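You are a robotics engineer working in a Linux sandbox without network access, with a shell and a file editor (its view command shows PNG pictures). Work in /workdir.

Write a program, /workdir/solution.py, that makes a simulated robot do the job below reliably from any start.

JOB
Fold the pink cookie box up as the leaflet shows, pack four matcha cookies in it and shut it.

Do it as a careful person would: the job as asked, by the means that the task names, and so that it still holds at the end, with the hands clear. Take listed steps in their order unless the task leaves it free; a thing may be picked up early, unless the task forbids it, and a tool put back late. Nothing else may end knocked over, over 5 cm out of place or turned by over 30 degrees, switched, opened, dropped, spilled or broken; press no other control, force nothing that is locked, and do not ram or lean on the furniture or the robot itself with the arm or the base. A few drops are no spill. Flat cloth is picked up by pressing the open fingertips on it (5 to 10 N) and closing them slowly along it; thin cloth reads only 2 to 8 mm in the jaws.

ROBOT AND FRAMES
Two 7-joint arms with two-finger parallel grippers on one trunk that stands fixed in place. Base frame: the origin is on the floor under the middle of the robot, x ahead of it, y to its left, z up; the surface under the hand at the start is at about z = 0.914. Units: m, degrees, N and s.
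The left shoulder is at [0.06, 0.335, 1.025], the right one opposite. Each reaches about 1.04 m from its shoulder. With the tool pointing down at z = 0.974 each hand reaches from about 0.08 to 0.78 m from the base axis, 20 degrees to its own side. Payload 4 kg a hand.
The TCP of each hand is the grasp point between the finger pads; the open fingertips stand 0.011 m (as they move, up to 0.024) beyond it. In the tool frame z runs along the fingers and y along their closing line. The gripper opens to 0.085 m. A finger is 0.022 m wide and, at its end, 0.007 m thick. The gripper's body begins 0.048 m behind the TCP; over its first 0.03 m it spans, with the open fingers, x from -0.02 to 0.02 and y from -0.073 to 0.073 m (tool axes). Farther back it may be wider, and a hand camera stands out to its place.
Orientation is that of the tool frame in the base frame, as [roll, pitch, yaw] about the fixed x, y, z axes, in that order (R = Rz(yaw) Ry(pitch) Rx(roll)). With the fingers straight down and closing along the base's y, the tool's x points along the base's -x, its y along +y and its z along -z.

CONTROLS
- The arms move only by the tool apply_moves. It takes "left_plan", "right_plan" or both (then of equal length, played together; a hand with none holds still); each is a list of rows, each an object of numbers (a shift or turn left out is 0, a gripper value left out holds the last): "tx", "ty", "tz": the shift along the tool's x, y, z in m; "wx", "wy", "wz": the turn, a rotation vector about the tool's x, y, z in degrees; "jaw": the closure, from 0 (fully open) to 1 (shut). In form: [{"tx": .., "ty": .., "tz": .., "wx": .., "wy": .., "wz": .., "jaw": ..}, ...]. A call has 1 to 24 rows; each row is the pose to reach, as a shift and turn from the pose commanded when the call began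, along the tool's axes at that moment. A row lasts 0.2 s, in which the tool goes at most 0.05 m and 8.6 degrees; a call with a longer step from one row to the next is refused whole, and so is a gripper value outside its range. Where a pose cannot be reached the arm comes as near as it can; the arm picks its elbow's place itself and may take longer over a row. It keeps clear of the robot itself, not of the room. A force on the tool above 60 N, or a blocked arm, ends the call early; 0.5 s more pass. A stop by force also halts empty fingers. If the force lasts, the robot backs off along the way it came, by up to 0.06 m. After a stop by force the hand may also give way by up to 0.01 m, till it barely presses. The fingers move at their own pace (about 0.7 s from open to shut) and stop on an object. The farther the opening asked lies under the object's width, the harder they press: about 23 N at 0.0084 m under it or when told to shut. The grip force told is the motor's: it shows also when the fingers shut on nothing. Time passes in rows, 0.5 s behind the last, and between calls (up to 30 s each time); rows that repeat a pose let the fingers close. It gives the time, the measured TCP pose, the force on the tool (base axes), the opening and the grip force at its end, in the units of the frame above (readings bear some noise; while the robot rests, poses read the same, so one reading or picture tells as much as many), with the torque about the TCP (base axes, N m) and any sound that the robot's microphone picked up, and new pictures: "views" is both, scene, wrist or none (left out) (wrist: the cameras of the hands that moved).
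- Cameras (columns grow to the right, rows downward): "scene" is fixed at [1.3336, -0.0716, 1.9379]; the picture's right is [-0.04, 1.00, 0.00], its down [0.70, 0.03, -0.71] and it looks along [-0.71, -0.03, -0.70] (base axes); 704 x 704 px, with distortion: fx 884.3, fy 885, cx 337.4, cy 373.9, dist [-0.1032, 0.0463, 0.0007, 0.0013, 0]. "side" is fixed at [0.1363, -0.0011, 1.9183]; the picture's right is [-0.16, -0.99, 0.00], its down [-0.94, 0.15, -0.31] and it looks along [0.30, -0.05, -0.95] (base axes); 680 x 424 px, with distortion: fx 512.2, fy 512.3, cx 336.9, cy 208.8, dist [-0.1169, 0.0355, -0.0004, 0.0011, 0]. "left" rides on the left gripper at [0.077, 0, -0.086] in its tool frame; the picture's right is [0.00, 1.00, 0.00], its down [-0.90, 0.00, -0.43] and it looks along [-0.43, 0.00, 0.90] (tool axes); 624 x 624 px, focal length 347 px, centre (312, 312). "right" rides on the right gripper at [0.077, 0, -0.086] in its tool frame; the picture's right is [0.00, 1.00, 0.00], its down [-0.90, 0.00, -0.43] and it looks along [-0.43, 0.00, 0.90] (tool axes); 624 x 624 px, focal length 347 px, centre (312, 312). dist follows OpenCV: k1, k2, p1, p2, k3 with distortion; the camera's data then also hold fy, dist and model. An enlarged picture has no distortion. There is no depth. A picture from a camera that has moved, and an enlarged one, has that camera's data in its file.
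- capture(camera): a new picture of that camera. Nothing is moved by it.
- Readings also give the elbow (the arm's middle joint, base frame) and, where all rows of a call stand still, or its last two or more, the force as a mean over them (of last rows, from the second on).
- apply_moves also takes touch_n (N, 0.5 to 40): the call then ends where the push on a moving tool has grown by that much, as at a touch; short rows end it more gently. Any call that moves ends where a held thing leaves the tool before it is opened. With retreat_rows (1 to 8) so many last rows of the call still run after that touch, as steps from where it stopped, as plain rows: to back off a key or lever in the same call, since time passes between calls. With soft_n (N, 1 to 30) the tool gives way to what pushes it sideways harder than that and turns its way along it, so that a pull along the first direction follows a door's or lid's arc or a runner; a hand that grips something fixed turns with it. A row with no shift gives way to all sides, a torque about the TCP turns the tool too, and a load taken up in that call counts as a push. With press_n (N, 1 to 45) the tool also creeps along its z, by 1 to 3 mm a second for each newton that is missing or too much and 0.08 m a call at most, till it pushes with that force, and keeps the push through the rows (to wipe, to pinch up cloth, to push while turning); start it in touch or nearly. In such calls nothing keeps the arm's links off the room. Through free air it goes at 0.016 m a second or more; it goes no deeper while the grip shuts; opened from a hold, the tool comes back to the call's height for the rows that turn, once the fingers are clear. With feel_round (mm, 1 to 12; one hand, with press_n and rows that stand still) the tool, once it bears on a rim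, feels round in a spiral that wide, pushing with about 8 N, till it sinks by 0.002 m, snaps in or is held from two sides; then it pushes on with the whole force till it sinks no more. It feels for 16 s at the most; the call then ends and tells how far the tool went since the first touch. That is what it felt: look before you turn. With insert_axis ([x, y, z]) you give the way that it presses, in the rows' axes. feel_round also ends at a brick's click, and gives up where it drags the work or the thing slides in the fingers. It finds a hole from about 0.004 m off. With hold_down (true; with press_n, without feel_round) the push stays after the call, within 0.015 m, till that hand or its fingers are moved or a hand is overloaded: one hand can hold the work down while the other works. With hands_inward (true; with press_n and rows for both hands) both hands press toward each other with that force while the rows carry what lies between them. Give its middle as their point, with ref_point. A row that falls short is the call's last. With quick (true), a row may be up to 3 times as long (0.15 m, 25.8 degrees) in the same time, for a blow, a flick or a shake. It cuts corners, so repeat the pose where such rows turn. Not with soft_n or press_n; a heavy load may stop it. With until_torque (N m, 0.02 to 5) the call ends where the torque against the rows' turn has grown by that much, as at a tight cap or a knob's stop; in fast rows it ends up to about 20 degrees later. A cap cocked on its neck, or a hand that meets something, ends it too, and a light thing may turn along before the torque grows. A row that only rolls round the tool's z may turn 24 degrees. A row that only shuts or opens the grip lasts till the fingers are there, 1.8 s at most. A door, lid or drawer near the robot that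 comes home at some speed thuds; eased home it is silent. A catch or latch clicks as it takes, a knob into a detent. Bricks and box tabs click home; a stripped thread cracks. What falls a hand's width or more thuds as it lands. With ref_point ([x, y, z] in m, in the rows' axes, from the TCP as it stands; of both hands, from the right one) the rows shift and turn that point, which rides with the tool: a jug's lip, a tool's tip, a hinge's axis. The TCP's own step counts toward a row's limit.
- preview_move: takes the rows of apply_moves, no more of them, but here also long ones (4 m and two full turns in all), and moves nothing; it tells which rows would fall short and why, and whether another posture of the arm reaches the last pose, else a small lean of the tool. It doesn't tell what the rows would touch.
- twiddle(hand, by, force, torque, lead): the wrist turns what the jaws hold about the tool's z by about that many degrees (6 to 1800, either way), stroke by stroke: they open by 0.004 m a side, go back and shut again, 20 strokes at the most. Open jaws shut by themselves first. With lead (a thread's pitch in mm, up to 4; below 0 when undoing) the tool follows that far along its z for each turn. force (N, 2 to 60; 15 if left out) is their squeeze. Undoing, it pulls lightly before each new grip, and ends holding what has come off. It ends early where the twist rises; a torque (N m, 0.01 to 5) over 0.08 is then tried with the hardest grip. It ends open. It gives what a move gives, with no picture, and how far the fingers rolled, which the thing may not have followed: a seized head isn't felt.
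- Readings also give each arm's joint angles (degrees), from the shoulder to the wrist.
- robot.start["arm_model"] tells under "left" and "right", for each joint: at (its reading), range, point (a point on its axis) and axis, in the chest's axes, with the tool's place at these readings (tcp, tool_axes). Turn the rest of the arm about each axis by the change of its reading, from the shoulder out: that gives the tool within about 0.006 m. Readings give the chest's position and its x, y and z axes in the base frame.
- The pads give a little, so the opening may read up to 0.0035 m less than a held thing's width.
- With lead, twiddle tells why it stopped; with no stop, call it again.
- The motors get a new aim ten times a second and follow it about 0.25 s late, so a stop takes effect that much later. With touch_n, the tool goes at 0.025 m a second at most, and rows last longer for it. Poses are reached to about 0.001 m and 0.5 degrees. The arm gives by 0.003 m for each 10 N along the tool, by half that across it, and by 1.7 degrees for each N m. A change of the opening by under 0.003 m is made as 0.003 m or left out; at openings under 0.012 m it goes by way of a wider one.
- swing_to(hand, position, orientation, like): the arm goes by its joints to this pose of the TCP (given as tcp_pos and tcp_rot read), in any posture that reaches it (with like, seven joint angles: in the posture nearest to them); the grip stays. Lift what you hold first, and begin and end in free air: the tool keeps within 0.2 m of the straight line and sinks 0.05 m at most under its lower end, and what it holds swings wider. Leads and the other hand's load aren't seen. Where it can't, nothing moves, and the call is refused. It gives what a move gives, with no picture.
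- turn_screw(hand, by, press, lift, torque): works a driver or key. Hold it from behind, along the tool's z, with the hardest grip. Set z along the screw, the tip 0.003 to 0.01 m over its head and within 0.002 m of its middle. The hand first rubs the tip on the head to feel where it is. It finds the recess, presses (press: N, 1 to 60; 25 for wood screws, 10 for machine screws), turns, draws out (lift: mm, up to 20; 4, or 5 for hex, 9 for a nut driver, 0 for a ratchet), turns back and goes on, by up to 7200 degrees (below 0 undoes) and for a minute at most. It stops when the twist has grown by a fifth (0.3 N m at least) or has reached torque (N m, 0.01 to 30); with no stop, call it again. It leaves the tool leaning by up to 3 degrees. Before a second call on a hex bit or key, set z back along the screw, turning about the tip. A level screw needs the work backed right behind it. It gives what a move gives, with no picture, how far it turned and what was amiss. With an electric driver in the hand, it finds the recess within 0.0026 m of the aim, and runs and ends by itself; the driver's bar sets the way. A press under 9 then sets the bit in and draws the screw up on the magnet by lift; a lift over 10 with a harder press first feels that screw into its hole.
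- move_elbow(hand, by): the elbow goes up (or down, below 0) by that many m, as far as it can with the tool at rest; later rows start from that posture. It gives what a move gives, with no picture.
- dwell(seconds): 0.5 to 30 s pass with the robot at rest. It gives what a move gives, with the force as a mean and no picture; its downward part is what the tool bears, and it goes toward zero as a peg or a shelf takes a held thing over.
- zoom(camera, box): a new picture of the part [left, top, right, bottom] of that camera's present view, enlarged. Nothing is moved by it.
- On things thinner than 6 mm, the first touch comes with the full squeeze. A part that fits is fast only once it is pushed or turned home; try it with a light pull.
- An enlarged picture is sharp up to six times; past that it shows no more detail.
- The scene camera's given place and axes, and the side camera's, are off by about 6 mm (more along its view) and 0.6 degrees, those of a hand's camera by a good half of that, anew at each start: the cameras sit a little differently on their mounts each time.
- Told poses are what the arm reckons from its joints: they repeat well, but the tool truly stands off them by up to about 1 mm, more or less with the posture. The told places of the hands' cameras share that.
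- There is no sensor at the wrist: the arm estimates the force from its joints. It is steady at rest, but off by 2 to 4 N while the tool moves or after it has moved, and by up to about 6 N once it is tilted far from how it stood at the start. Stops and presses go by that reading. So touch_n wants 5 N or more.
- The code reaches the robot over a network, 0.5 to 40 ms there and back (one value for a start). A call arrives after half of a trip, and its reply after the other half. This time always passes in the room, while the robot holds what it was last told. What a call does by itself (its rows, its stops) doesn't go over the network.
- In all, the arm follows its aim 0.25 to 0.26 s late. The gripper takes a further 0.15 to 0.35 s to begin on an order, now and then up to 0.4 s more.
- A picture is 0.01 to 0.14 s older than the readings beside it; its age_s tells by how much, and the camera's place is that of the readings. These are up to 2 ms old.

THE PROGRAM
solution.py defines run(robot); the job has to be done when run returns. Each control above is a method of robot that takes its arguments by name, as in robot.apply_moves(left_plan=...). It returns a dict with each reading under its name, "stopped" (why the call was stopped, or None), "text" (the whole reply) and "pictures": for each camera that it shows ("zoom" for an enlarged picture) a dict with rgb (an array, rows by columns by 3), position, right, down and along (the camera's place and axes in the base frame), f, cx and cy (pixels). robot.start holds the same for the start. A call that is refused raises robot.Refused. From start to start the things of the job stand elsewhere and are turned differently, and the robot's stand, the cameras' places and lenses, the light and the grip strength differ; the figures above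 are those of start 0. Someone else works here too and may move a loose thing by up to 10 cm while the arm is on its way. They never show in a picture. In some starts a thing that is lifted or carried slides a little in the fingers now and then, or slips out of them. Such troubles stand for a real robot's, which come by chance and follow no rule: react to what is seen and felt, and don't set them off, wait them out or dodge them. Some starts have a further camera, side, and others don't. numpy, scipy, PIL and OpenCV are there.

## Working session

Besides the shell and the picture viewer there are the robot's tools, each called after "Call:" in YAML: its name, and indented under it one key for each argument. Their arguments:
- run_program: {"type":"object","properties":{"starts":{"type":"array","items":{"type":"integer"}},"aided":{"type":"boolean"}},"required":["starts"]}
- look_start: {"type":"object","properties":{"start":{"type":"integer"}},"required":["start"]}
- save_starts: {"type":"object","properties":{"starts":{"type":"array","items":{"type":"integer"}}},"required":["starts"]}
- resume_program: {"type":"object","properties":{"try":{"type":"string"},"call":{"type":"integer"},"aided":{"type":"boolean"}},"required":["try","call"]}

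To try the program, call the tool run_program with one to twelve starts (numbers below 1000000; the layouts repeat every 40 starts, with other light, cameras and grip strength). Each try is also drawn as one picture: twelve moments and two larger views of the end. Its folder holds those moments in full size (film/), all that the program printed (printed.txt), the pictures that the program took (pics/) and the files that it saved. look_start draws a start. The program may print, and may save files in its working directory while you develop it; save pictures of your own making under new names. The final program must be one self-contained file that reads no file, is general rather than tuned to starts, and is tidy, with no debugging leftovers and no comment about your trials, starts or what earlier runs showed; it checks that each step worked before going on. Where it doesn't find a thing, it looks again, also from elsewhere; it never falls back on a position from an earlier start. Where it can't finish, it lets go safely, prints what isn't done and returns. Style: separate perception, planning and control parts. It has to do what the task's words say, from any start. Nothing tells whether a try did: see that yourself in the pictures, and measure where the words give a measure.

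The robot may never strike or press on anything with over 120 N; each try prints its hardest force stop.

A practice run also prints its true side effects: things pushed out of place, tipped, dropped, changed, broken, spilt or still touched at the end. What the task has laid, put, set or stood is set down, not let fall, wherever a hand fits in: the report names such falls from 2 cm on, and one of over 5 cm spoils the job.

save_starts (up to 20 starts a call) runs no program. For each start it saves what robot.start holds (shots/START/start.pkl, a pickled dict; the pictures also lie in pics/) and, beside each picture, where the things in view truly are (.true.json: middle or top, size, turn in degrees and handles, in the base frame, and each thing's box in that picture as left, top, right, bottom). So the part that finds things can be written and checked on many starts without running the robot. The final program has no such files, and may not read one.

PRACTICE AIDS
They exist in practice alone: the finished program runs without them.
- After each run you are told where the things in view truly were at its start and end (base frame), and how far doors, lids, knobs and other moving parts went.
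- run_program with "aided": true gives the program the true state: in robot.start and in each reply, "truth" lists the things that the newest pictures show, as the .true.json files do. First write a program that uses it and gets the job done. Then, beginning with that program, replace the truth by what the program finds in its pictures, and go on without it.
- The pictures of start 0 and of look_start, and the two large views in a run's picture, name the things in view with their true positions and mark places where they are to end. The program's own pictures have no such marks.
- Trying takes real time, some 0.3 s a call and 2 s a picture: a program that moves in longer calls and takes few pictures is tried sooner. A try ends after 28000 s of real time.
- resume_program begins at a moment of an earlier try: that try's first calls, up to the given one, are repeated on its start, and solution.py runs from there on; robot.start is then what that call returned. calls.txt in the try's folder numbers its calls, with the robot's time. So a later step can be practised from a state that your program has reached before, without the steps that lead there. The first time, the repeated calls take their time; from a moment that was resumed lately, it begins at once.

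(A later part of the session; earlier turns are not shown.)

```bash
cd /workdir && cat src/c_plan.py
```

```text
# ======================================================================================
# Planning: hand poses and paths in the box frame, and where to put the box
# ======================================================================================

class Way(NamedTuple):
    pose: np.ndarray
    opening: float


def hand_pose(tip, yaw, lean=(0, 0), opening=0.0, contact=(0, 0)):
    """The tool pose that puts a point at the fingertips on `tip`.

    At yaw 0 the jaws close along Y and the camera is at -X. `lean` tilts the wrist toward X
    and Y. `contact` is the point's place in X and Y beside the middle of the fingertips.
    """
    tilt = turn((-lean[1], lean[0], 0))
    rotation = tilt @ turn((0, 0, yaw)) @ FINGERS_DOWN
    return frame(rotation, tip - tilt @ (*contact, 0) - rotation[:, 2] * finger_length(opening))


def backed_off(pose, distance):
    return pose @ shift(z=-distance)


def steps(start, end, size):
    return np.linspace(start, end, int(np.ceil(abs(end - start) / size)) + 1)


def easiest(arm, box, paths):
    """The first of the paths that the arm reaches with a bent elbow, else the last."""
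    for path in paths:
        if all(arm.reaches(box.frame @ pose) for pose in path[::4] + path[-1:]):
            break
    return path


def eased(arm, pose, pivot=None):
    """A pose in the base frame, tilted toward the shoulder as far as the arm needs to reach it."""
    pivot = apply(pose, (0, 0, 20)) if pivot is None else np.asarray(pivot)
    axis = np.cross((0, 0, 1), arm.points[0] - pivot)
    for angle in range(0, 45, 4):
        leaning = turn_about(pivot, axis / np.linalg.norm(axis) * angle) @ pose
        if arm.reaches(leaning):
            return leaning
    return pose


def view_pose(arm, x, y, height, yaw):
    """A pose from which the hand's camera looks past the fingers at a spot on the counter."""
    tip = (x + 45 * cos(yaw), y + 45 * sin(yaw), COUNTER_Z + height)
    return eased(arm, hand_pose(tip, yaw), (x, y, COUNTER_Z))


# Views of the flat blank: a spot beside its middle, a height and a yaw. They differ in yaw and
# height, so that they tell where each camera sits on its hand.
SURVEY = {RIGHT: ((0, -90, 220, -90), (0, -60, 130, -180), (0, -30, 220, -270)),
          LEFT: ((0, 90, 220, 90), (0, 60, 130, 270), (0, 190, 240, 180))}


def parking(hand, box):
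    """Where a hand waits, out of the other's way."""
    if hand == LEFT:
        return hand_pose((330, 430, COUNTER_Z + 150), 150)
    return hand_pose((340, min(-330, box.y - 280) if box else -330, COUNTER_Z + 230), -130)


class EdgeStroke(NamedTuple):
    """The side of the shut fingers picks a flat panel up by its edge and pushes it over."""
    panel: str
    length: float
    along: float            # the place along the crease where it is picked up
    drift: float            # how far the fingers wander along the crease, away from the other hand
    yaw: float
    hand: str = RIGHT
    force: float = 14.0     # on the edge; 0 for a row of panels, which curls and so sets the force itself
    ajar: float = 48.0      # how far it is picked up

    @property
    def outward(self):
        return np.array([*PANELS[self.panel].outward, 0.0])

    def _hinge(self, wander=0.0):
        return np.array([*PANELS[self.panel].hinge, 0.0]) + np.abs(PANELS[self.panel].axis) * (self.along + wander)

    def beside(self, reach, height, wander=0.0):
        """The fingers' side `reach` outside the crease, their tips at `height`."""
        return hand_pose(self._hinge(wander) + self.outward * (reach + PAD_WIDTH / 2) + (0, 0, height), self.yaw)

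    def outside(self, angle):
        """Clear of the panel's edge, and low enough to push it."""
        return self.beside(self.length * cos(angle) + 7, max(4.0, self.length * sin(angle) - 15))

    def lifting(self, angle, rock=0.0, twist=1.0):
        """The fingers at the edge of the rising panel.

        They rock on one corner, so that the other takes the edge up by friction. Twisting then
        hands the edge over to the low corner's side, where it can't slip off.
        """
        along = np.abs(PANELS[self.panel].axis)
        bite = 5.0 if self.force else np.interp(angle, (5, 30), (3.5, 9))
        pose = self.beside(self.length * cos(angle) - bite, self.length * sin(angle) - 1)
        corner = apply(pose, (0, 0, finger_length(0))) - self.outward * PAD_WIDTH / 2 - along * PAD_THICKNESS
        sense = np.cross(self.outward, along)[2]
        return (turn_about(corner, np.cross(along, (0, 0, 1)) * rock)
                @ turn_about(corner, (0, 0, 5 * sense * twist)) @ pose)

    def pushing(self, angle, overlap=11.0):
        overlap += np.interp(angle, (40, 80), (3, 0))
        wander = self.drift * np.clip((angle - 50) / 50, 0, 1)
        bite = np.interp(angle, (15, 30, 60), (3, 6, 2)) - CARD / 2 * sin(angle)
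        if angle < 90:      # the edge bears on the fingers' side; later their tips bear on the face
            return self.beside(self.length * cos(angle) - bite, max(0.0, self.length * sin(angle) - overlap), wander)
        radius = self.length - overlap
        return self.beside(radius * cos(angle) - bite, radius * sin(angle) + CARD / 2 * (1 - cos(angle)), wander)


EDGE_STROKES = {stroke.panel: stroke for stroke in (
    EdgeStroke("near side", WALL, -10, -35, -180), EdgeStroke("far side", WALL, -20, -25, -180),
    EdgeStroke("front wall", WALL + WALL_TOP + INNER_WALL, 0, 0, 270, LEFT, force=0.0, ajar=78.0),
    EdgeStroke("flap", FLAP, 0, 0, -270),
    EdgeStroke("near wing", WING, -243, 0, -180), EdgeStroke("far wing", WING, -243, 0, -180))}


def ear_pose(box, ear, angle, lean, gap=0.0):
    """The shut fingers against the outside of an ear that stands at `angle`."""
    side = PANELS[ear].parent
    sx, sy = PANELS[side].outward[0], PANELS[ear].outward[1]
    pose = box.folded({ear: angle}).panel_frames()[ear]
    up, normal = pose[:3, 0] * sx, pose[:3, 2]
    spot = apply(pose, (sx * HALF_X, sy * (EAR_Y + 42), CARD / 2))
    tip = spot + up * (22 - spot[2] + max(0.0, 0.7 * (spot[2] - CARD / 2))) / up[2]
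    finger = block((-PAD_WIDTH / 2, PAD_WIDTH / 2), (-PAD_THICKNESS, PAD_THICKNESS), (0, -28))
    depth = (finger @ hand_pose(tip, 180, (0, lean))[:3, :3].T @ normal).max() + CARD / 2 + gap
    level = normal * (1, 1, 0)
    return hand_pose(tip - level * depth / (level @ normal), 180, (0, lean))


def on_front_ears(height):
    """The wide open fingers, one over each front ear."""
    return hand_pose((0, EAR_Y, height), 270, opening=MAX_OPENING)


PINCH_OPENING = 35.0
PINCH = hand_pose((-HALF_X - 0.5, 0, 14), -90)       # the fingers astride the near side


def tray_tip(angle):
    """The motion that tips the tray over its back crease."""
    return turn_about((0, -HALF_Y, CARD / 2), (angle, 0, 0))


def tray_push(angle, lean, gap=0.0):
    """The fingertips on the outside of the front wall, where they tip the tray by friction."""
    normal = tray_tip(angle)[:3, 1]
    corners = block((-PAD_WIDTH / 2, PAD_WIDTH / 2), (-PAD_THICKNESS, PAD_THICKNESS), (0,))
    stand_off = (corners @ hand_pose((0, 0, 0), 180, lean)[:3, :3].T @ normal).max()
    bite = np.interp(angle, (0, 90), (7, 4))
    return hand_pose(apply(tray_tip(angle), (0, HALF_Y + CARD / 2 + stand_off - bite + gap, 27)), 180, lean)


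def tray_press(angle):
    """The fingertips on the base of the tipped tray."""
    return hand_pose(apply(tray_tip(angle), (0, -25, CARD + 2)), -270, (0, -10), contact=(0, PAD_WIDTH / 2 * min(1, angle / 10)))


def astride(inner, outer, opening=None):
    """Jaws that close along Y, with a fingertip on each of two points (y, z)."""
    span = np.subtract(outer, inner)
    opening = opening or np.hypot(*span)
    lean = max(0.0, np.degrees(np.arctan2(-span[1], span[0])))
    return Way(hand_pose((0, *inner), 180, (0, lean), opening, (0, -opening / 2)), opening)


def wall_lift(angle, opening):
    """The back of the inner finger under the front wall and the panels that it carries."""
    radial, normal = np.array([cos(angle), sin(angle)]), np.array([sin(angle), -cos(angle)])
    if angle < 70:
        spot = 107 * radial - 18 * np.array([sin(20), cos(20)])
    else:
        spot = 90 * radial
    y, z = spot + CARD / 2 * normal + (HALF_Y, CARD / 2)
    return hand_pose((0, y, z), 180, (0, 20), opening, (0, -opening / 2 - PAD_THICKNESS))


def wall_roll(angle):
    """The inner finger rolls the inner wall by `angle` from upright; the outer one backs the front wall."""
    top = min(96.0, max(angle / 2, angle - 14))
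    crease = np.array([HALF_Y - WALL_TOP * sin(top), WALL + CARD / 2 + WALL_TOP * cos(top)])
    if angle > 156:         # the tabs drag on the base; the finger slides up the wall, which lifts them
        crease = np.array([75.3, CARD - 52 * cos(angle)])
    radius = np.interp(angle, (100, 150, 160, 180), (33, 41, 41, 33))
    spot = crease + radius * np.array([-sin(angle), cos(angle)]) + CARD / 2 * np.array([cos(angle), sin(angle)])
    if angle < 100:
        return Way(hand_pose((0, *spot), 180, (0, 20), 55, (0, -55 / 2 - PAD_THICKNESS)), 55)
    return astride(spot, (HALF_Y + CARD / 2 + (angle < 175), min(33.0, spot[1])))


def wall_gather(gap):
    """Wide jaws over a front wall that is already curled; the outer finger stands it up."""
    return Way(hand_pose((0, HALF_Y + CARD / 2 + gap, 30), 180, (0, 40), 80, (0, 40)), 80)


def lid_point(back, lid, radius, outside=CARD / 2):
    """(y, z) of a point on the lid's outside, `radius` from its crease."""
    slope = back + lid
    return (np.array([-HALF_Y, CARD / 2]) + WALL * np.array([-cos(back), sin(back)])
            + radius * np.array([-cos(slope), sin(slope)]) - outside * np.array([sin(slope), cos(slope)]))


def lid_push(back, lid, radius=LID - 16, gap=0.0):
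    """The shut fingers behind the lid, which they raise by its end and then push over."""
    if back + lid < 75:
        y, z = lid_point(back, lid, LID) + 16 * np.array([sin(25), -cos(25)])
    else:
        y, z = lid_point(back, lid, radius)
    return hand_pose((0, y - gap, z), -270, (0, -25), contact=(0, PAD_WIDTH / 2))


STOP_OPENING = 70.0


def wall_stop(end, gap=0.0):
    """The open fingers just outside the front (+1) or back (-1) wall, so that the box can't slide."""
    spot = (0, end * (HALF_Y + CARD / 2 + 0.5 + gap), 32)
    return hand_pose(spot, 90, (0, 40 if end > 0 else -25), STOP_OPENING, (0, -end * PAD_WIDTH / 2))


def lid_tuck(lid, flap, radius=20.0, opening=None):
    """One fingertip on the lid and the other on the flap, `radius` under their crease."""
    slope = 90 - lid - flap
    on_flap = (lid_point(90, lid, LID, 0) + radius * np.array([cos(slope), sin(slope)])
               + CARD / 2 * np.array([-sin(slope), cos(slope)]))
    return astride(lid_point(90, lid, LID - 25), on_flap, opening=opening)


class Slot(NamedTuple):
    """A cookie's place. The jaws close along the diagonal, and the wrist leans away from the walls."""
    x: float
    y: float
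    yaw: float
    lean: float             # toward the camera


SLOTS = (Slot(28, -31, 135, -11), Slot(-28, -31, 225, 11), Slot(28, 25, 225, -11), Slot(-28, 25, 135, 5))
# The grip is asked 3 to 4 mm under a cookie's width: nearer to it, the jaws drive on and dent it.
COOKIE_OPENING, COOKIE_GRIP, COOKIE_RELEASE = 66.0, 45.2, 56.0


def cookie_pose(foot, yaw, lean):
    """The fingers round the upper part of a cookie whose underside is centred on `foot`."""
    tip = np.add(foot, (0, 0, 7.5))
    return hand_pose(tip, yaw, (-lean * cos(yaw), -lean * sin(yaw)), 2 * COOKIE_RADIUS)


def distance_to_box(box, points):
    """How far points on the counter lie outside the box as it is seen from above."""
    hulls = [cv2.convexHull(corners[:, :2].astype(np.float32)) for corners in box.panel_corners().values()]
    return np.array([min(-cv2.pointPolygonTest(hull, (float(x), float(y)), True) for hull in hulls)
                     for x, y, *_ in points])


def choose_grasp(arm, cookie, lean, others, box, counter):
    """Yaw and lean of the reachable grasp on a cookie that leaves the most room round the hand."""
    def room(pose):
        parts = [apply(pose, part) for part in hand_blocks(COOKIE_OPENING)]
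        tips, knuckles = np.vstack([part[:4] for part in parts[0:4:2]]), np.vstack(parts[0:4:2])
        whole = np.vstack(parts)
        gaps = [distance_to_box(box, knuckles).min(), counter.room_behind(whole).min()]
        gaps += [np.linalg.norm((tips - other)[:, :2], axis=1).min() - COOKIE_RADIUS for other in others]
        return min(15.0, *gaps)

    options = []
    for more in (0, 8, 16):
        for yaw in range(30, 300, 15):
            pose = cookie_pose(cookie, yaw, lean + more * np.sign(lean))
            if arm.reaches(shift(z=25) @ pose):
                options.append((room(pose) - more / 2 - abs(yaw - 165) / 100, yaw, lean + more * np.sign(lean)))
    if not options:
        raise JobError("a cookie lies out of reach")
    return max(options)[1:]


def between(box, goal, share):
    return box.moved(share * (goal.x - box.x), share * (goal.y - box.y), share * (goal.yaw - box.yaw))


def plan_slide(box, counter, cookies, y, least_y, margin):
    """Places that take the box to where both hands reach all round it, without pushing a cookie.

    It ends at `y` or as near as leaves `margin` to the cookies, and room for the finger that
    picks up the front wall. Where no way is free, the freest is taken.
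    """
    def gaps(place):
        return distance_to_box(place, cookies).min(initial=np.inf) - COOKIE_RADIUS

    def finger_gap(place):
        finger = (place.frame @ EDGE_STROKES["front wall"].outside(0))[:3, 3]
        distances = [np.linalg.norm((cookie - finger)[:2]) for cookie in cookies if place["front wall"] < 20]
        return min(distances, default=np.inf) - COOKIE_RADIUS - 18

    best = None
    x = np.clip(480, counter.edge + 95, counter.edge + 150)
    for end in (replace(box, x=x, y=value, yaw=0.0) for value in steps(y, least_y, 10)):
        for route in ([end], [replace(box, y=min(end.y, box.y)), end]):
            passed = [between(a, b, share) for a, b in zip([box] + route, route) for share in (0.25, 0.5, 0.75, 1)]
            room = min(*map(gaps, passed), gaps(end) - margin, finger_gap(end))
            if room >= 0:
                return route
            if best is None or room > best[0] + 2:
                best = room, route
    return best[1]


def is_near(box, goal):
    return abs(box.yaw) < 5 and -7 < box.x - goal.x < 20 and -18 < box.y - goal.y < 6


def carried(box, local, actual):
    """The box, moved along with a hand that holds it at the pose `local` in its frame."""
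    pose = actual @ inverse(local)
    return replace(box, x=pose[0, 3], y=pose[1, 3], yaw=np.degrees(np.arctan2(pose[1, 0], pose[0, 0])))


def sort_cookies(arm, box, cookies):
    """The free slots, and the cookies that are in none.

    Strays in the box come first, then the farthest: the first slot suits a wrist that leans far.
    """
    def rank(cookie):
        return np.abs(apply(inverse(box.frame), cookie)).max() < HALF_Y, np.linalg.norm(cookie - arm.points[0])

    free, loose = list(SLOTS), []
    for cookie in sorted(cookies, key=rank, reverse=True):
        x, y, _ = apply(inverse(box.frame), cookie)
        taken = [slot for slot in free if np.hypot(x - slot.x, y - slot.y) < 12]
        if taken:
            free.remove(taken[0])
        else:
            loose.append(cookie)
    return free, loose


def is_shut(box):
    return box["back wall"] > 80 and box["back wall"] + box["lid"] > 175
```

```bash
cd /workdir && cat src/d_control.py && sed -n 1,290p src/e_job.py
```

```text
# ======================================================================================
# Control
# ======================================================================================

FAST, STEADY, SLOW, CREEP = 40.0, 12.0, 6.0, 3.0      # mm a row
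MAX_ROWS, MAX_TURN = 24, 8.0
SWIVEL = {LEFT: -3.0, RIGHT: 8.0}                      # both elbows keep toward the robot's left
YAW_MIDDLE = {LEFT: 160.0, RIGHT: -160.0}              # of the range of each wrist


def split_rotation(hand, rotation):
    """A tool's rotation as a tilt (a rotation vector) and a yaw within the wrist's range."""
    axis = np.cross((0, 0, -1), rotation[:, 2])
    tilt = axis / (np.linalg.norm(axis) + 1e-12) * np.degrees(np.arccos(np.clip(-rotation[2, 2], -1, 1)))
    level = turn(-tilt) @ rotation @ FINGERS_DOWN
    yaw = np.degrees(np.arctan2(level[1, 0], level[0, 0]))
    return np.array([*tilt, (yaw - YAW_MIDDLE[hand] + 180) % 360 - 180 + YAW_MIDDLE[hand]])


def rows_between(hand, start, end, step):
    """Poses from after `start` up to `end`, each within a row's reach of the last."""
    a, b = (np.r_[pose[:3, 3], split_rotation(hand, pose[:3, :3])] for pose in (start, end))
    angle = np.linalg.norm(b[3:6] - a[3:6]) + abs(b[6] - a[6])
    count = max(1, int(np.ceil(max(np.linalg.norm(b[:3] - a[:3]) / step, angle / MAX_TURN))))
    return [frame(turn(v[3:6]) @ turn((0, 0, v[6])) @ FINGERS_DOWN, v[:3]) for v in np.linspace(a, b, count + 1)[1:]]


class Arms:
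    """Moves the hands, one at a time, through poses in the base frame."""

    def __init__(self, robot):
        self.robot = robot
        self.reading = robot.start
        self.models = {hand: ArmModel(robot.start, hand) for hand in (LEFT, RIGHT)}
        self.aim = {hand: self.pose(hand) for hand in (LEFT, RIGHT)}
        self.heard = ""

    # ---- Readings

    def pose(self, hand):
        rotation = Rotation.from_euler("xyz", self.reading[f"{hand}_tcp_rot"], degrees=True)
        return frame(rotation.as_matrix(), np.array(self.reading[f"{hand}_tcp_pos"]) * 1000)

    def opening(self, hand):
        return float(np.clip(self.reading[f"{hand}_opening"] * 1000, 0, MAX_OPENING))

    def holds(self, hand, width):
        return -1.7 < self.opening(hand) - width < 3

    def tip(self, hand):
        return apply(self.pose(hand), (0, 0, finger_length(self.opening(hand))))

    def force(self, hand):
        return np.array(self.reading[f"{hand}_force"])

    def angles(self, hand):
        return np.array(self.reading[f"{hand}_joint angles"])

    def outline(self):
        """Convex parts that enclose both arms and hands."""
        parts = []
        for hand, model in self.models.items():
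            parts += [apply(self.pose(hand), part) for part in hand_blocks(self.opening(hand))]
            joints = model.forward(self.angles(hand))[1][[1, 3, 5, 6]]
            girth = block((-50, 50), (-50, 50), (-50, 50))
            parts += [np.vstack([a + girth, b + girth]) for a, b in zip(joints[:2], joints[1:3])]
            parts.append(apply(self.pose(hand), block((-47, 47), (-47, 47), (-150, -330))))
        return parts

    def picture(self, camera):
        return self.robot.capture(camera=camera)["pictures"][camera]

    # ---- Moves

    def _note(self, reply):
        self.reading = reply
        self.heard += reply.get("heard") or ""

    def resync(self, hand):
        """Take the measured pose for the commanded one; true when nothing pushes on the hand."""
        self.aim[hand] = self.pose(hand)

    def _play(self, hand, poses, opening=None, **options):
        rows = []
        for pose in poses:
            change = inverse(self.aim[hand]) @ pose
            values = np.r_[change[:3, 3] / 1000, turn_vector(change[:3, :3])]
            rows.append(dict(zip(("tx", "ty", "tz", "wx", "wy", "wz"), values.tolist())))
            if opening is not None:
                rows[-1]["jaw"] = float(np.clip(1 - opening / MAX_OPENING, 0, 1))
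        self._note(self.robot.apply_moves(**{f"{hand}_plan": rows}, **options))
        self.aim[hand] = poses[-1]

    def follow(self, hand, path, step=FAST, opening=None, pause=0, holding=None):
        """Go through the poses. Returns False if a held thing, `holding` wide, is lost on the way."""
        rows = []
        for start, end in zip([self.aim[hand]] + path, path):
            rows += rows_between(hand, start, end, step)
        rows += rows[-1:] * pause
        setbacks = 0
        while rows:
            self._play(hand, rows[:MAX_ROWS], opening)
            if holding and not self.holds(hand, holding):
                self.resync(hand)
                return False
            stopped = self.reading["stopped"] or ""
            short = re.search(r"out of reach[^:]*: row (\d+)", self.reading["text"])
            if not stopped and not short:
                rows = rows[MAX_ROWS:]
                continue
            self.resync(hand)
            setbacks += 1
            if stopped and "left the tool" not in stopped or setbacks > 4:
                raise JobError(f"the {hand} hand can't go on ({stopped or 'out of reach'})")
            # Card that slid off a fingertip, or a corner cut short, is no reason to stop.
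            row = short or re.search(r"row (\d+)", stopped)
            rest = rows[min(int(row.group(1)) if row else 0, len(rows) - 1):]
            if np.linalg.norm(rest[0][:3, 3] - self.aim[hand][:3, 3]) < 3 and len(rest) == 1 and short:
                break
            rows = rows_between(hand, self.aim[hand], rest[0], step) + rest[1:]
        return True

    def grip(self, hand, opening):
        self.follow(hand, [self.aim[hand]], opening=opening, pause=4)

    def wait(self, seconds):
        self._note(self.robot.dwell(seconds=seconds))

    def press(self, hand, direction, force, path, hold_down=False):
        """Keep pushing along `direction` while going through the poses, one a row."""
        axis = self.aim[hand][:3, :3].T @ direction
        self._play(hand, path, press_n=force, insert_axis=axis.tolist(), hold_down=hold_down)
        self.resync(hand)

    def centre_wrist(self, hand):
        """Roll the tool till the last joint is in the middle of its range."""
        axis = self.models[hand].forward(self.angles(hand))[2][6] @ self.aim[hand][:3, :3]
        roll = -self.angles(hand)[6] * np.sign(axis[2])
        self._play(hand, [self.aim[hand] @ frame(turn((0, 0, a))) for a in np.linspace(0, roll, 12)[1:]], 0)

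    def set_elbow(self, hand, swivel, slack):
        """Bring the elbow round, in free air, if it has wandered."""
        if abs(self.angles(hand)[2] - swivel) < slack:
            return
        angles = self.models[hand].posture(self.pose(hand), swivel)
        if angles is None:
            return
        try:
            self._note(self.robot.swing_to(hand=hand, position=list(self.reading[f"{hand}_tcp_pos"]),
                                           orientation=list(self.reading[f"{hand}_tcp_rot"]), like=angles.tolist()))
        except self.robot.Refused:
            return
        self.wait(0.5)
        self.resync(hand)

    def raised(self, hand, pose, height):
        return eased(self.models[hand], shift(z=max(0.0, height - pose[2, 3])) @ pose)

    def rise(self, hand, height, step=FAST):
        """Go straight up till the TCP is at `height`."""
        if height > self.aim[hand][2, 3] + 1:
            self.follow(hand, [self.raised(hand, self.aim[hand], height)], step)

    def travel(self, hand, goal, height, opening=None, swivel=None):
        """Go up till the TCP is at `height`, across, and down to a pose in free air."""
        self.rise(hand, height)
        self.set_elbow(hand, SWIVEL[hand], 20)
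        path = [self.raised(hand, goal, level) for level in ([height, 0] if height > goal[2, 3] else [0])]
        self.follow(hand, path, opening=opening, pause=1)
        self.resync(hand)
        self.set_elbow(hand, SWIVEL[hand] if swivel is None else swivel, 12)

# ======================================================================================
# The job
# ======================================================================================

TRIES = 3
OTHER = {LEFT: RIGHT, RIGHT: LEFT}
OUTWARD = {LEFT: 1, RIGHT: -1}
HOLD_FORCE = 35.0
SPRING_BACK = 0.57          # the share of a fold that stays once it has been held for a while
CARD_READING, COOKIE_READING = 2.8, 48.2                # the jaws' opening when they hold one
ON_BASE = {LEFT: (0, 45, 24), RIGHT: (0, -40, 20)}      # where a hand pins the box, and how it leans
ON_LID = {LEFT: (0, -185, 24), RIGHT: (0, -175, 27)}


class Job:
    """Each step looks at the box, acts, looks again and is repeated if it fell short."""

    def __init__(self, robot):
        self.arms = Arms(robot)
        self.eyes = Eyes(self.arms)
        self.holder = None      # the hand that pins the box,
        self.pin = None         # and where
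        self.first_y = None     # where the blank lay; the room's right side is clear from there
        self.grasp = None       # where the last cookie was taken

    @property
    def box(self):
        return self.eyes.box

    def stages(self):
        """Each stage's name, its method and the folds that it changes. A stage skips what is already done."""
        return [("finding the box", self.survey, []),
                ("folding the sides", self.fold_sides, ["near side", "far side"]),
                ("folding the ears", self.fold_ears, EARS),
                ("folding the front wall", self.fold_front_wall, ["front wall"] + DOUBLE_WALL),
                ("folding the back wall", self.fold_back_wall, ["back wall"]),
                ("folding the flap and wings", self.fold_flap_and_wings, ["flap", "near wing", "far wing"]),
                ("setting the tray level", self.lower_tray, ["back wall"]),
                ("packing the cookies", self.pack_cookies, []),
                ("shutting the lid", self.shut_lid, ["back wall", "lid", "flap"])]

    def attempt(self, stage, panels):
        """Do a stage; after a setback, take the hands away, look afresh and take it up again."""
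        for tries_left in range(TRIES - 1, -1, -1):
            try:
                if tries_left < TRIES - 1:
                    self.start_afresh(panels)
                return stage()
            except (JobError, self.arms.robot.Refused):
                if not tries_left:
                    raise

    def start_afresh(self, panels):
        self.clear_hands()
        if self.eyes.counter:
            self.view_from(LEFT, self.box.x, self.box.y, 200, 180)
            self.look(LEFT, {panel: self.box[panel] for panel in panels})
            self.park(LEFT)

    # ---- Getting about and looking

    def go(self, hand, *poses, **options):
        """Go through poses in the box frame."""
        return self.arms.follow(hand, [self.box.frame @ pose for pose in poses], **options)

    def safe_height(self):
        top = max(corners[:, 2].max() for corners in self.box.panel_corners().values()) if self.box else 0
        return max(top + 55, COUNTER_Z + 125)

    def above(self, hand, pose):
        return self.arms.raised(hand, self.box.frame @ pose, self.safe_height())

    def rise(self, hand):
        self.arms.rise(hand, self.safe_height())

    def park(self, hand):
        self.arms.travel(hand, parking(hand, self.box), self.safe_height(), opening=0)

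    def look(self, hand, expected=None):
        """Find where the box is now; `expected` gives the folds that have just been changed."""
        expected = expected or {}
        self.eyes.box = self.box.folded(expected)
        views = self.eyes.views(hand, *self.eyes.fixed)
        if self.eyes.track(views, list(expected)):
            return
        pose = self.arms.aim[hand]
        self.arms.rise(hand, pose[2, 3] + 90)
        views += self.eyes.views(LEFT, RIGHT, *self.eyes.fixed)
        self.arms.follow(hand, [pose])
        if not self.eyes.track(views, list(expected), last_chance=True):
            raise JobError("the box can't be made out")

    def approach(self, hand, pose, opening=0.0, swivel=None):
        """Hover over a pose in the box frame, and follow the box if it has been moved meanwhile."""
        for _ in range(TRIES + 1):
            goal = self.box.frame @ pose
            self.arms.travel(hand, self.above(hand, pose), self.safe_height(), opening, swivel)
            self.look(hand)
            moved = np.linalg.norm((self.box.frame @ pose - goal)[:2, 3])
            if moved < 15:
                if moved > 2:
                    self.arms.follow(hand, [self.above(hand, pose)])
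                return
        raise JobError("the box doesn't stay put")

    def view_from(self, hand, x, y, height, yaw):
        self.arms.travel(hand, view_pose(self.arms.models[hand], x, y, height, yaw), self.safe_height(), opening=0)
        return self.eyes.views(hand, *self.eyes.fixed)

    def survey(self):
        """Find the blank, the cookies and the free part of the counter, and calibrate the cameras."""
        views = self.eyes.views(LEFT, RIGHT, *self.eyes.fixed)
        for hand in (LEFT, RIGHT):
            self.arms.centre_wrist(hand)
            self.park(hand)
        for _ in range(TRIES):
            self.search(views)
            views = [view for view in views if not view.on_hand] + self.eyes.views(*self.eyes.fixed)
            for hand in (RIGHT, LEFT):
                for x, y, height, yaw in SURVEY[hand]:
                    views += self.view_from(hand, self.box.x + x, self.box.y + y, height, yaw)
                self.park(hand)
            if self.eyes.survey(views):
                self.first_y = self.box.y
                return
            views = self.eyes.views(*self.eyes.fixed)
        raise JobError("the views of the blank don't agree")

    def search(self, views):
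        """Find the blank in the views, or else from over the counter."""
        for hand, y, yaw in ((RIGHT, -250, -180), (LEFT, 150, 180), (None, 0, 0)):
            if self.eyes.find_blank(views):
                return
            if hand:
                views = views + self.view_from(hand, 520, y, 240, yaw)
                self.park(hand)
        raise JobError("no flat pink blank is in sight")

    # ---- Holding and shifting the box

    def hold(self, hand, pin):
        """Pin the box to the counter with shut fingers; the wrist leans away from the other hand."""
        if (self.holder, self.pin) == (hand, pin):
            return
        if self.holder != OTHER[hand]:
            self.let_go()
            self.park(OTHER[hand])
        x, y, lean = pin
        upright = hand_pose((x, y, 9), 180, (0, OUTWARD[hand] * lean))
        pose = inverse(self.box.frame) @ eased(self.arms.models[hand], self.box.frame @ upright)
        self.approach(hand, pose)
        self.go(hand, pose, step=STEADY)
        self.arms.press(hand, (0, 0, -1), HOLD_FORCE, [self.arms.aim[hand]] * 9, hold_down=True)
        if self.arms.tip(hand)[2] > COUNTER_Z + 11:
            raise JobError("the fingers don't come down on the card")
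        self.let_go()
        self.holder, self.pin = hand, pin

    def keep_hold(self):
        """Pin the box anew if the hold has given way or the box isn't under it as planned."""
        hand = self.holder
        place = apply(inverse(self.box.frame), self.arms.tip(hand))
        if self.arms.force(hand)[2] < HOLD_FORCE / 2 or np.linalg.norm(place[:2] - self.pin[:2]) > 20:
            self.let_go()
            self.hold(hand, self.pin)

    def let_go(self):
        """Lift the hand that pins the box, slowly at first."""
        hand, self.holder = self.holder, None
        if hand:
            self.arms.rise(hand, self.arms.aim[hand][2, 3] + 30, SLOW)
            self.rise(hand)
            self.arms.resync(hand)

    def pinch(self):
        """Take the box by its near side."""
        for _ in range(TRIES):
            self.approach(RIGHT, PINCH, PINCH_OPENING)
            self.go(RIGHT, PINCH, step=STEADY)
            self.arms.grip(RIGHT, 0)
            if self.arms.holds(RIGHT, CARD_READING):
                return
            self.unpinch()
        raise JobError("the fingers don't get hold of the side")

    def unpinch(self):
        self.arms.grip(RIGHT, PINCH_OPENING)
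        self.arms.follow(RIGHT, [backed_off(self.arms.aim[RIGHT], 55)], step=STEADY)
        self.rise(RIGHT)

    def slide(self, route):
        """Draw the pinched box through the places of a route."""
        for place in route:
            path = [between(self.box, place, share).frame @ PINCH for share in np.linspace(0, 1, 7)[1:]]
            held = self.arms.follow(RIGHT, path, step=STEADY, holding=CARD_READING)
            self.eyes.box = carried(self.box, PINCH, self.arms.aim[RIGHT])
            if not held:
                return

    def put_in_place(self, y, margin):
        """Slide the box to where both hands can work on it, as near to `y` as the cookies allow."""
        def route():
            return plan_slide(self.box, self.eyes.counter, self.eyes.cookies, y, self.first_y - 50, margin)

        for _ in range(TRIES):
            if is_near(self.box, route()[-1]):
                return
            self.let_go()
            self.park(LEFT)
            self.pinch()
            self.slide(route())
            self.unpinch()
            self.look(RIGHT)

    # ---- Folding

    def pick_up_edge(self, stroke):
        """Press on the cut edge of a flat panel and let friction take it up, so that it stays ajar."""
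        self.go(stroke.hand, shift(*stroke.outward * 12) @ stroke.lifting(0), stroke.lifting(0), step=CREEP)
        path = [stroke.lifting(0)] * 3 + [stroke.lifting(rock / 5, rock) for rock in (5, 10, 15, 20)]
        path += [stroke.lifting(4, 20, twist) for twist in (0, -1)]
        path += [stroke.lifting(angle, 20, -1) for angle in np.linspace(7, stroke.ajar, 15)]
        if stroke.force:
            inward = -self.box.frame[:3, :3] @ stroke.outward
            self.arms.press(stroke.hand, inward, stroke.force, [self.box.frame @ pose for pose in path])
        else:
            self.go(stroke.hand, *path, step=STEADY)
            self.arms.wait(4)
        self.go(stroke.hand, stroke.beside(stroke.length + 8, stroke.length * sin(stroke.ajar)), step=STEADY, pause=1)
        self.arms.resync(stroke.hand)
        return stroke.ajar / 2

    def push_over(self, stroke, push_to, seconds):
        rest = push_to * SPRING_BACK
        self.go(stroke.hand, *[stroke.pushing(a) for a in steps(self.box[stroke.panel] - 4, push_to, 8)], step=8)
        self.arms.wait(seconds)
        self.go(stroke.hand, *[stroke.pushing(a, 8) for a in steps(push_to, rest - 30, 5)[1:]], step=SLOW)
        return rest

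    def fold_by_edge(self, panel, pins, push_to, least, seconds):
        """Fold a panel well past its place, so that it springs back to `least` or more."""
        stroke = EDGE_STROKES[panel]
        hand = stroke.hand
        if self.box[panel] >= least:
            return
        self.hold(OTHER[hand], pins[OTHER[hand]])
        self.approach(hand, stroke.outside(self.box[panel]))
        for _ in range(2 * TRIES):
            self.keep_hold()
            angle = self.box[panel]
            self.arms.travel(hand, self.above(hand, stroke.outside(angle)), self.safe_height(), opening=0)
            self.go(hand, stroke.outside(angle), step=2 * STEADY)
            if angle > 0.8 * least:
                push_to = min(172.0, push_to + (least + 3 - angle) / SPRING_BACK)
            if angle < 14 or not stroke.force:
                expected = {panel: self.pick_up_edge(stroke)}
            else:
                expected = {panel: self.push_over(stroke, push_to, seconds)}
                expected.update({ear: -15 for ear in EARS if PANELS[ear].parent == panel})
            self.rise(hand)
            self.look(hand, expected)
            if self.box[panel] >= least:
                return
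        raise JobError(f"the {panel} doesn't stay folded")

    def fold_sides(self):
        self.fold_by_edge("near side", ON_BASE, 151, 78, 15)
        self.put_in_place(max(self.first_y, -100), margin=8)
        self.fold_by_edge("far side", ON_BASE, 156, 78, 15)

    def fold_ear(self, hand, ear, push_to):
        for _ in range(TRIES):
            if self.box[ear] >= 76:
                return
            self.hold(OTHER[hand], ON_BASE[OTHER[hand]])
            angles = steps(self.box[ear] - 6, push_to, 9)
            start, *path = easiest(self.arms.models[hand], self.box, (
                [ear_pose(self.box, ear, angles[0], OUTWARD[hand] * lean, gap=7)]
                + [ear_pose(self.box, ear, angle, OUTWARD[hand] * lean) for angle in angles] for lean in (0, 10, 20, 30)))
            self.approach(hand, start)
            self.go(hand, start, step=2 * STEADY)
            self.go(hand, *path, step=STEADY)
            self.arms.wait(5)
            self.go(hand, *[pose for pose, angle in zip(path, angles) if angle > 62][::-1], step=STEADY)
            self.rise(hand)
            self.look(hand, {ear: push_to * SPRING_BACK})
            push_to = min(168, push_to + 8)
        if self.box[ear] < 76:
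            raise JobError(f"the {ear} doesn't stay folded")
```

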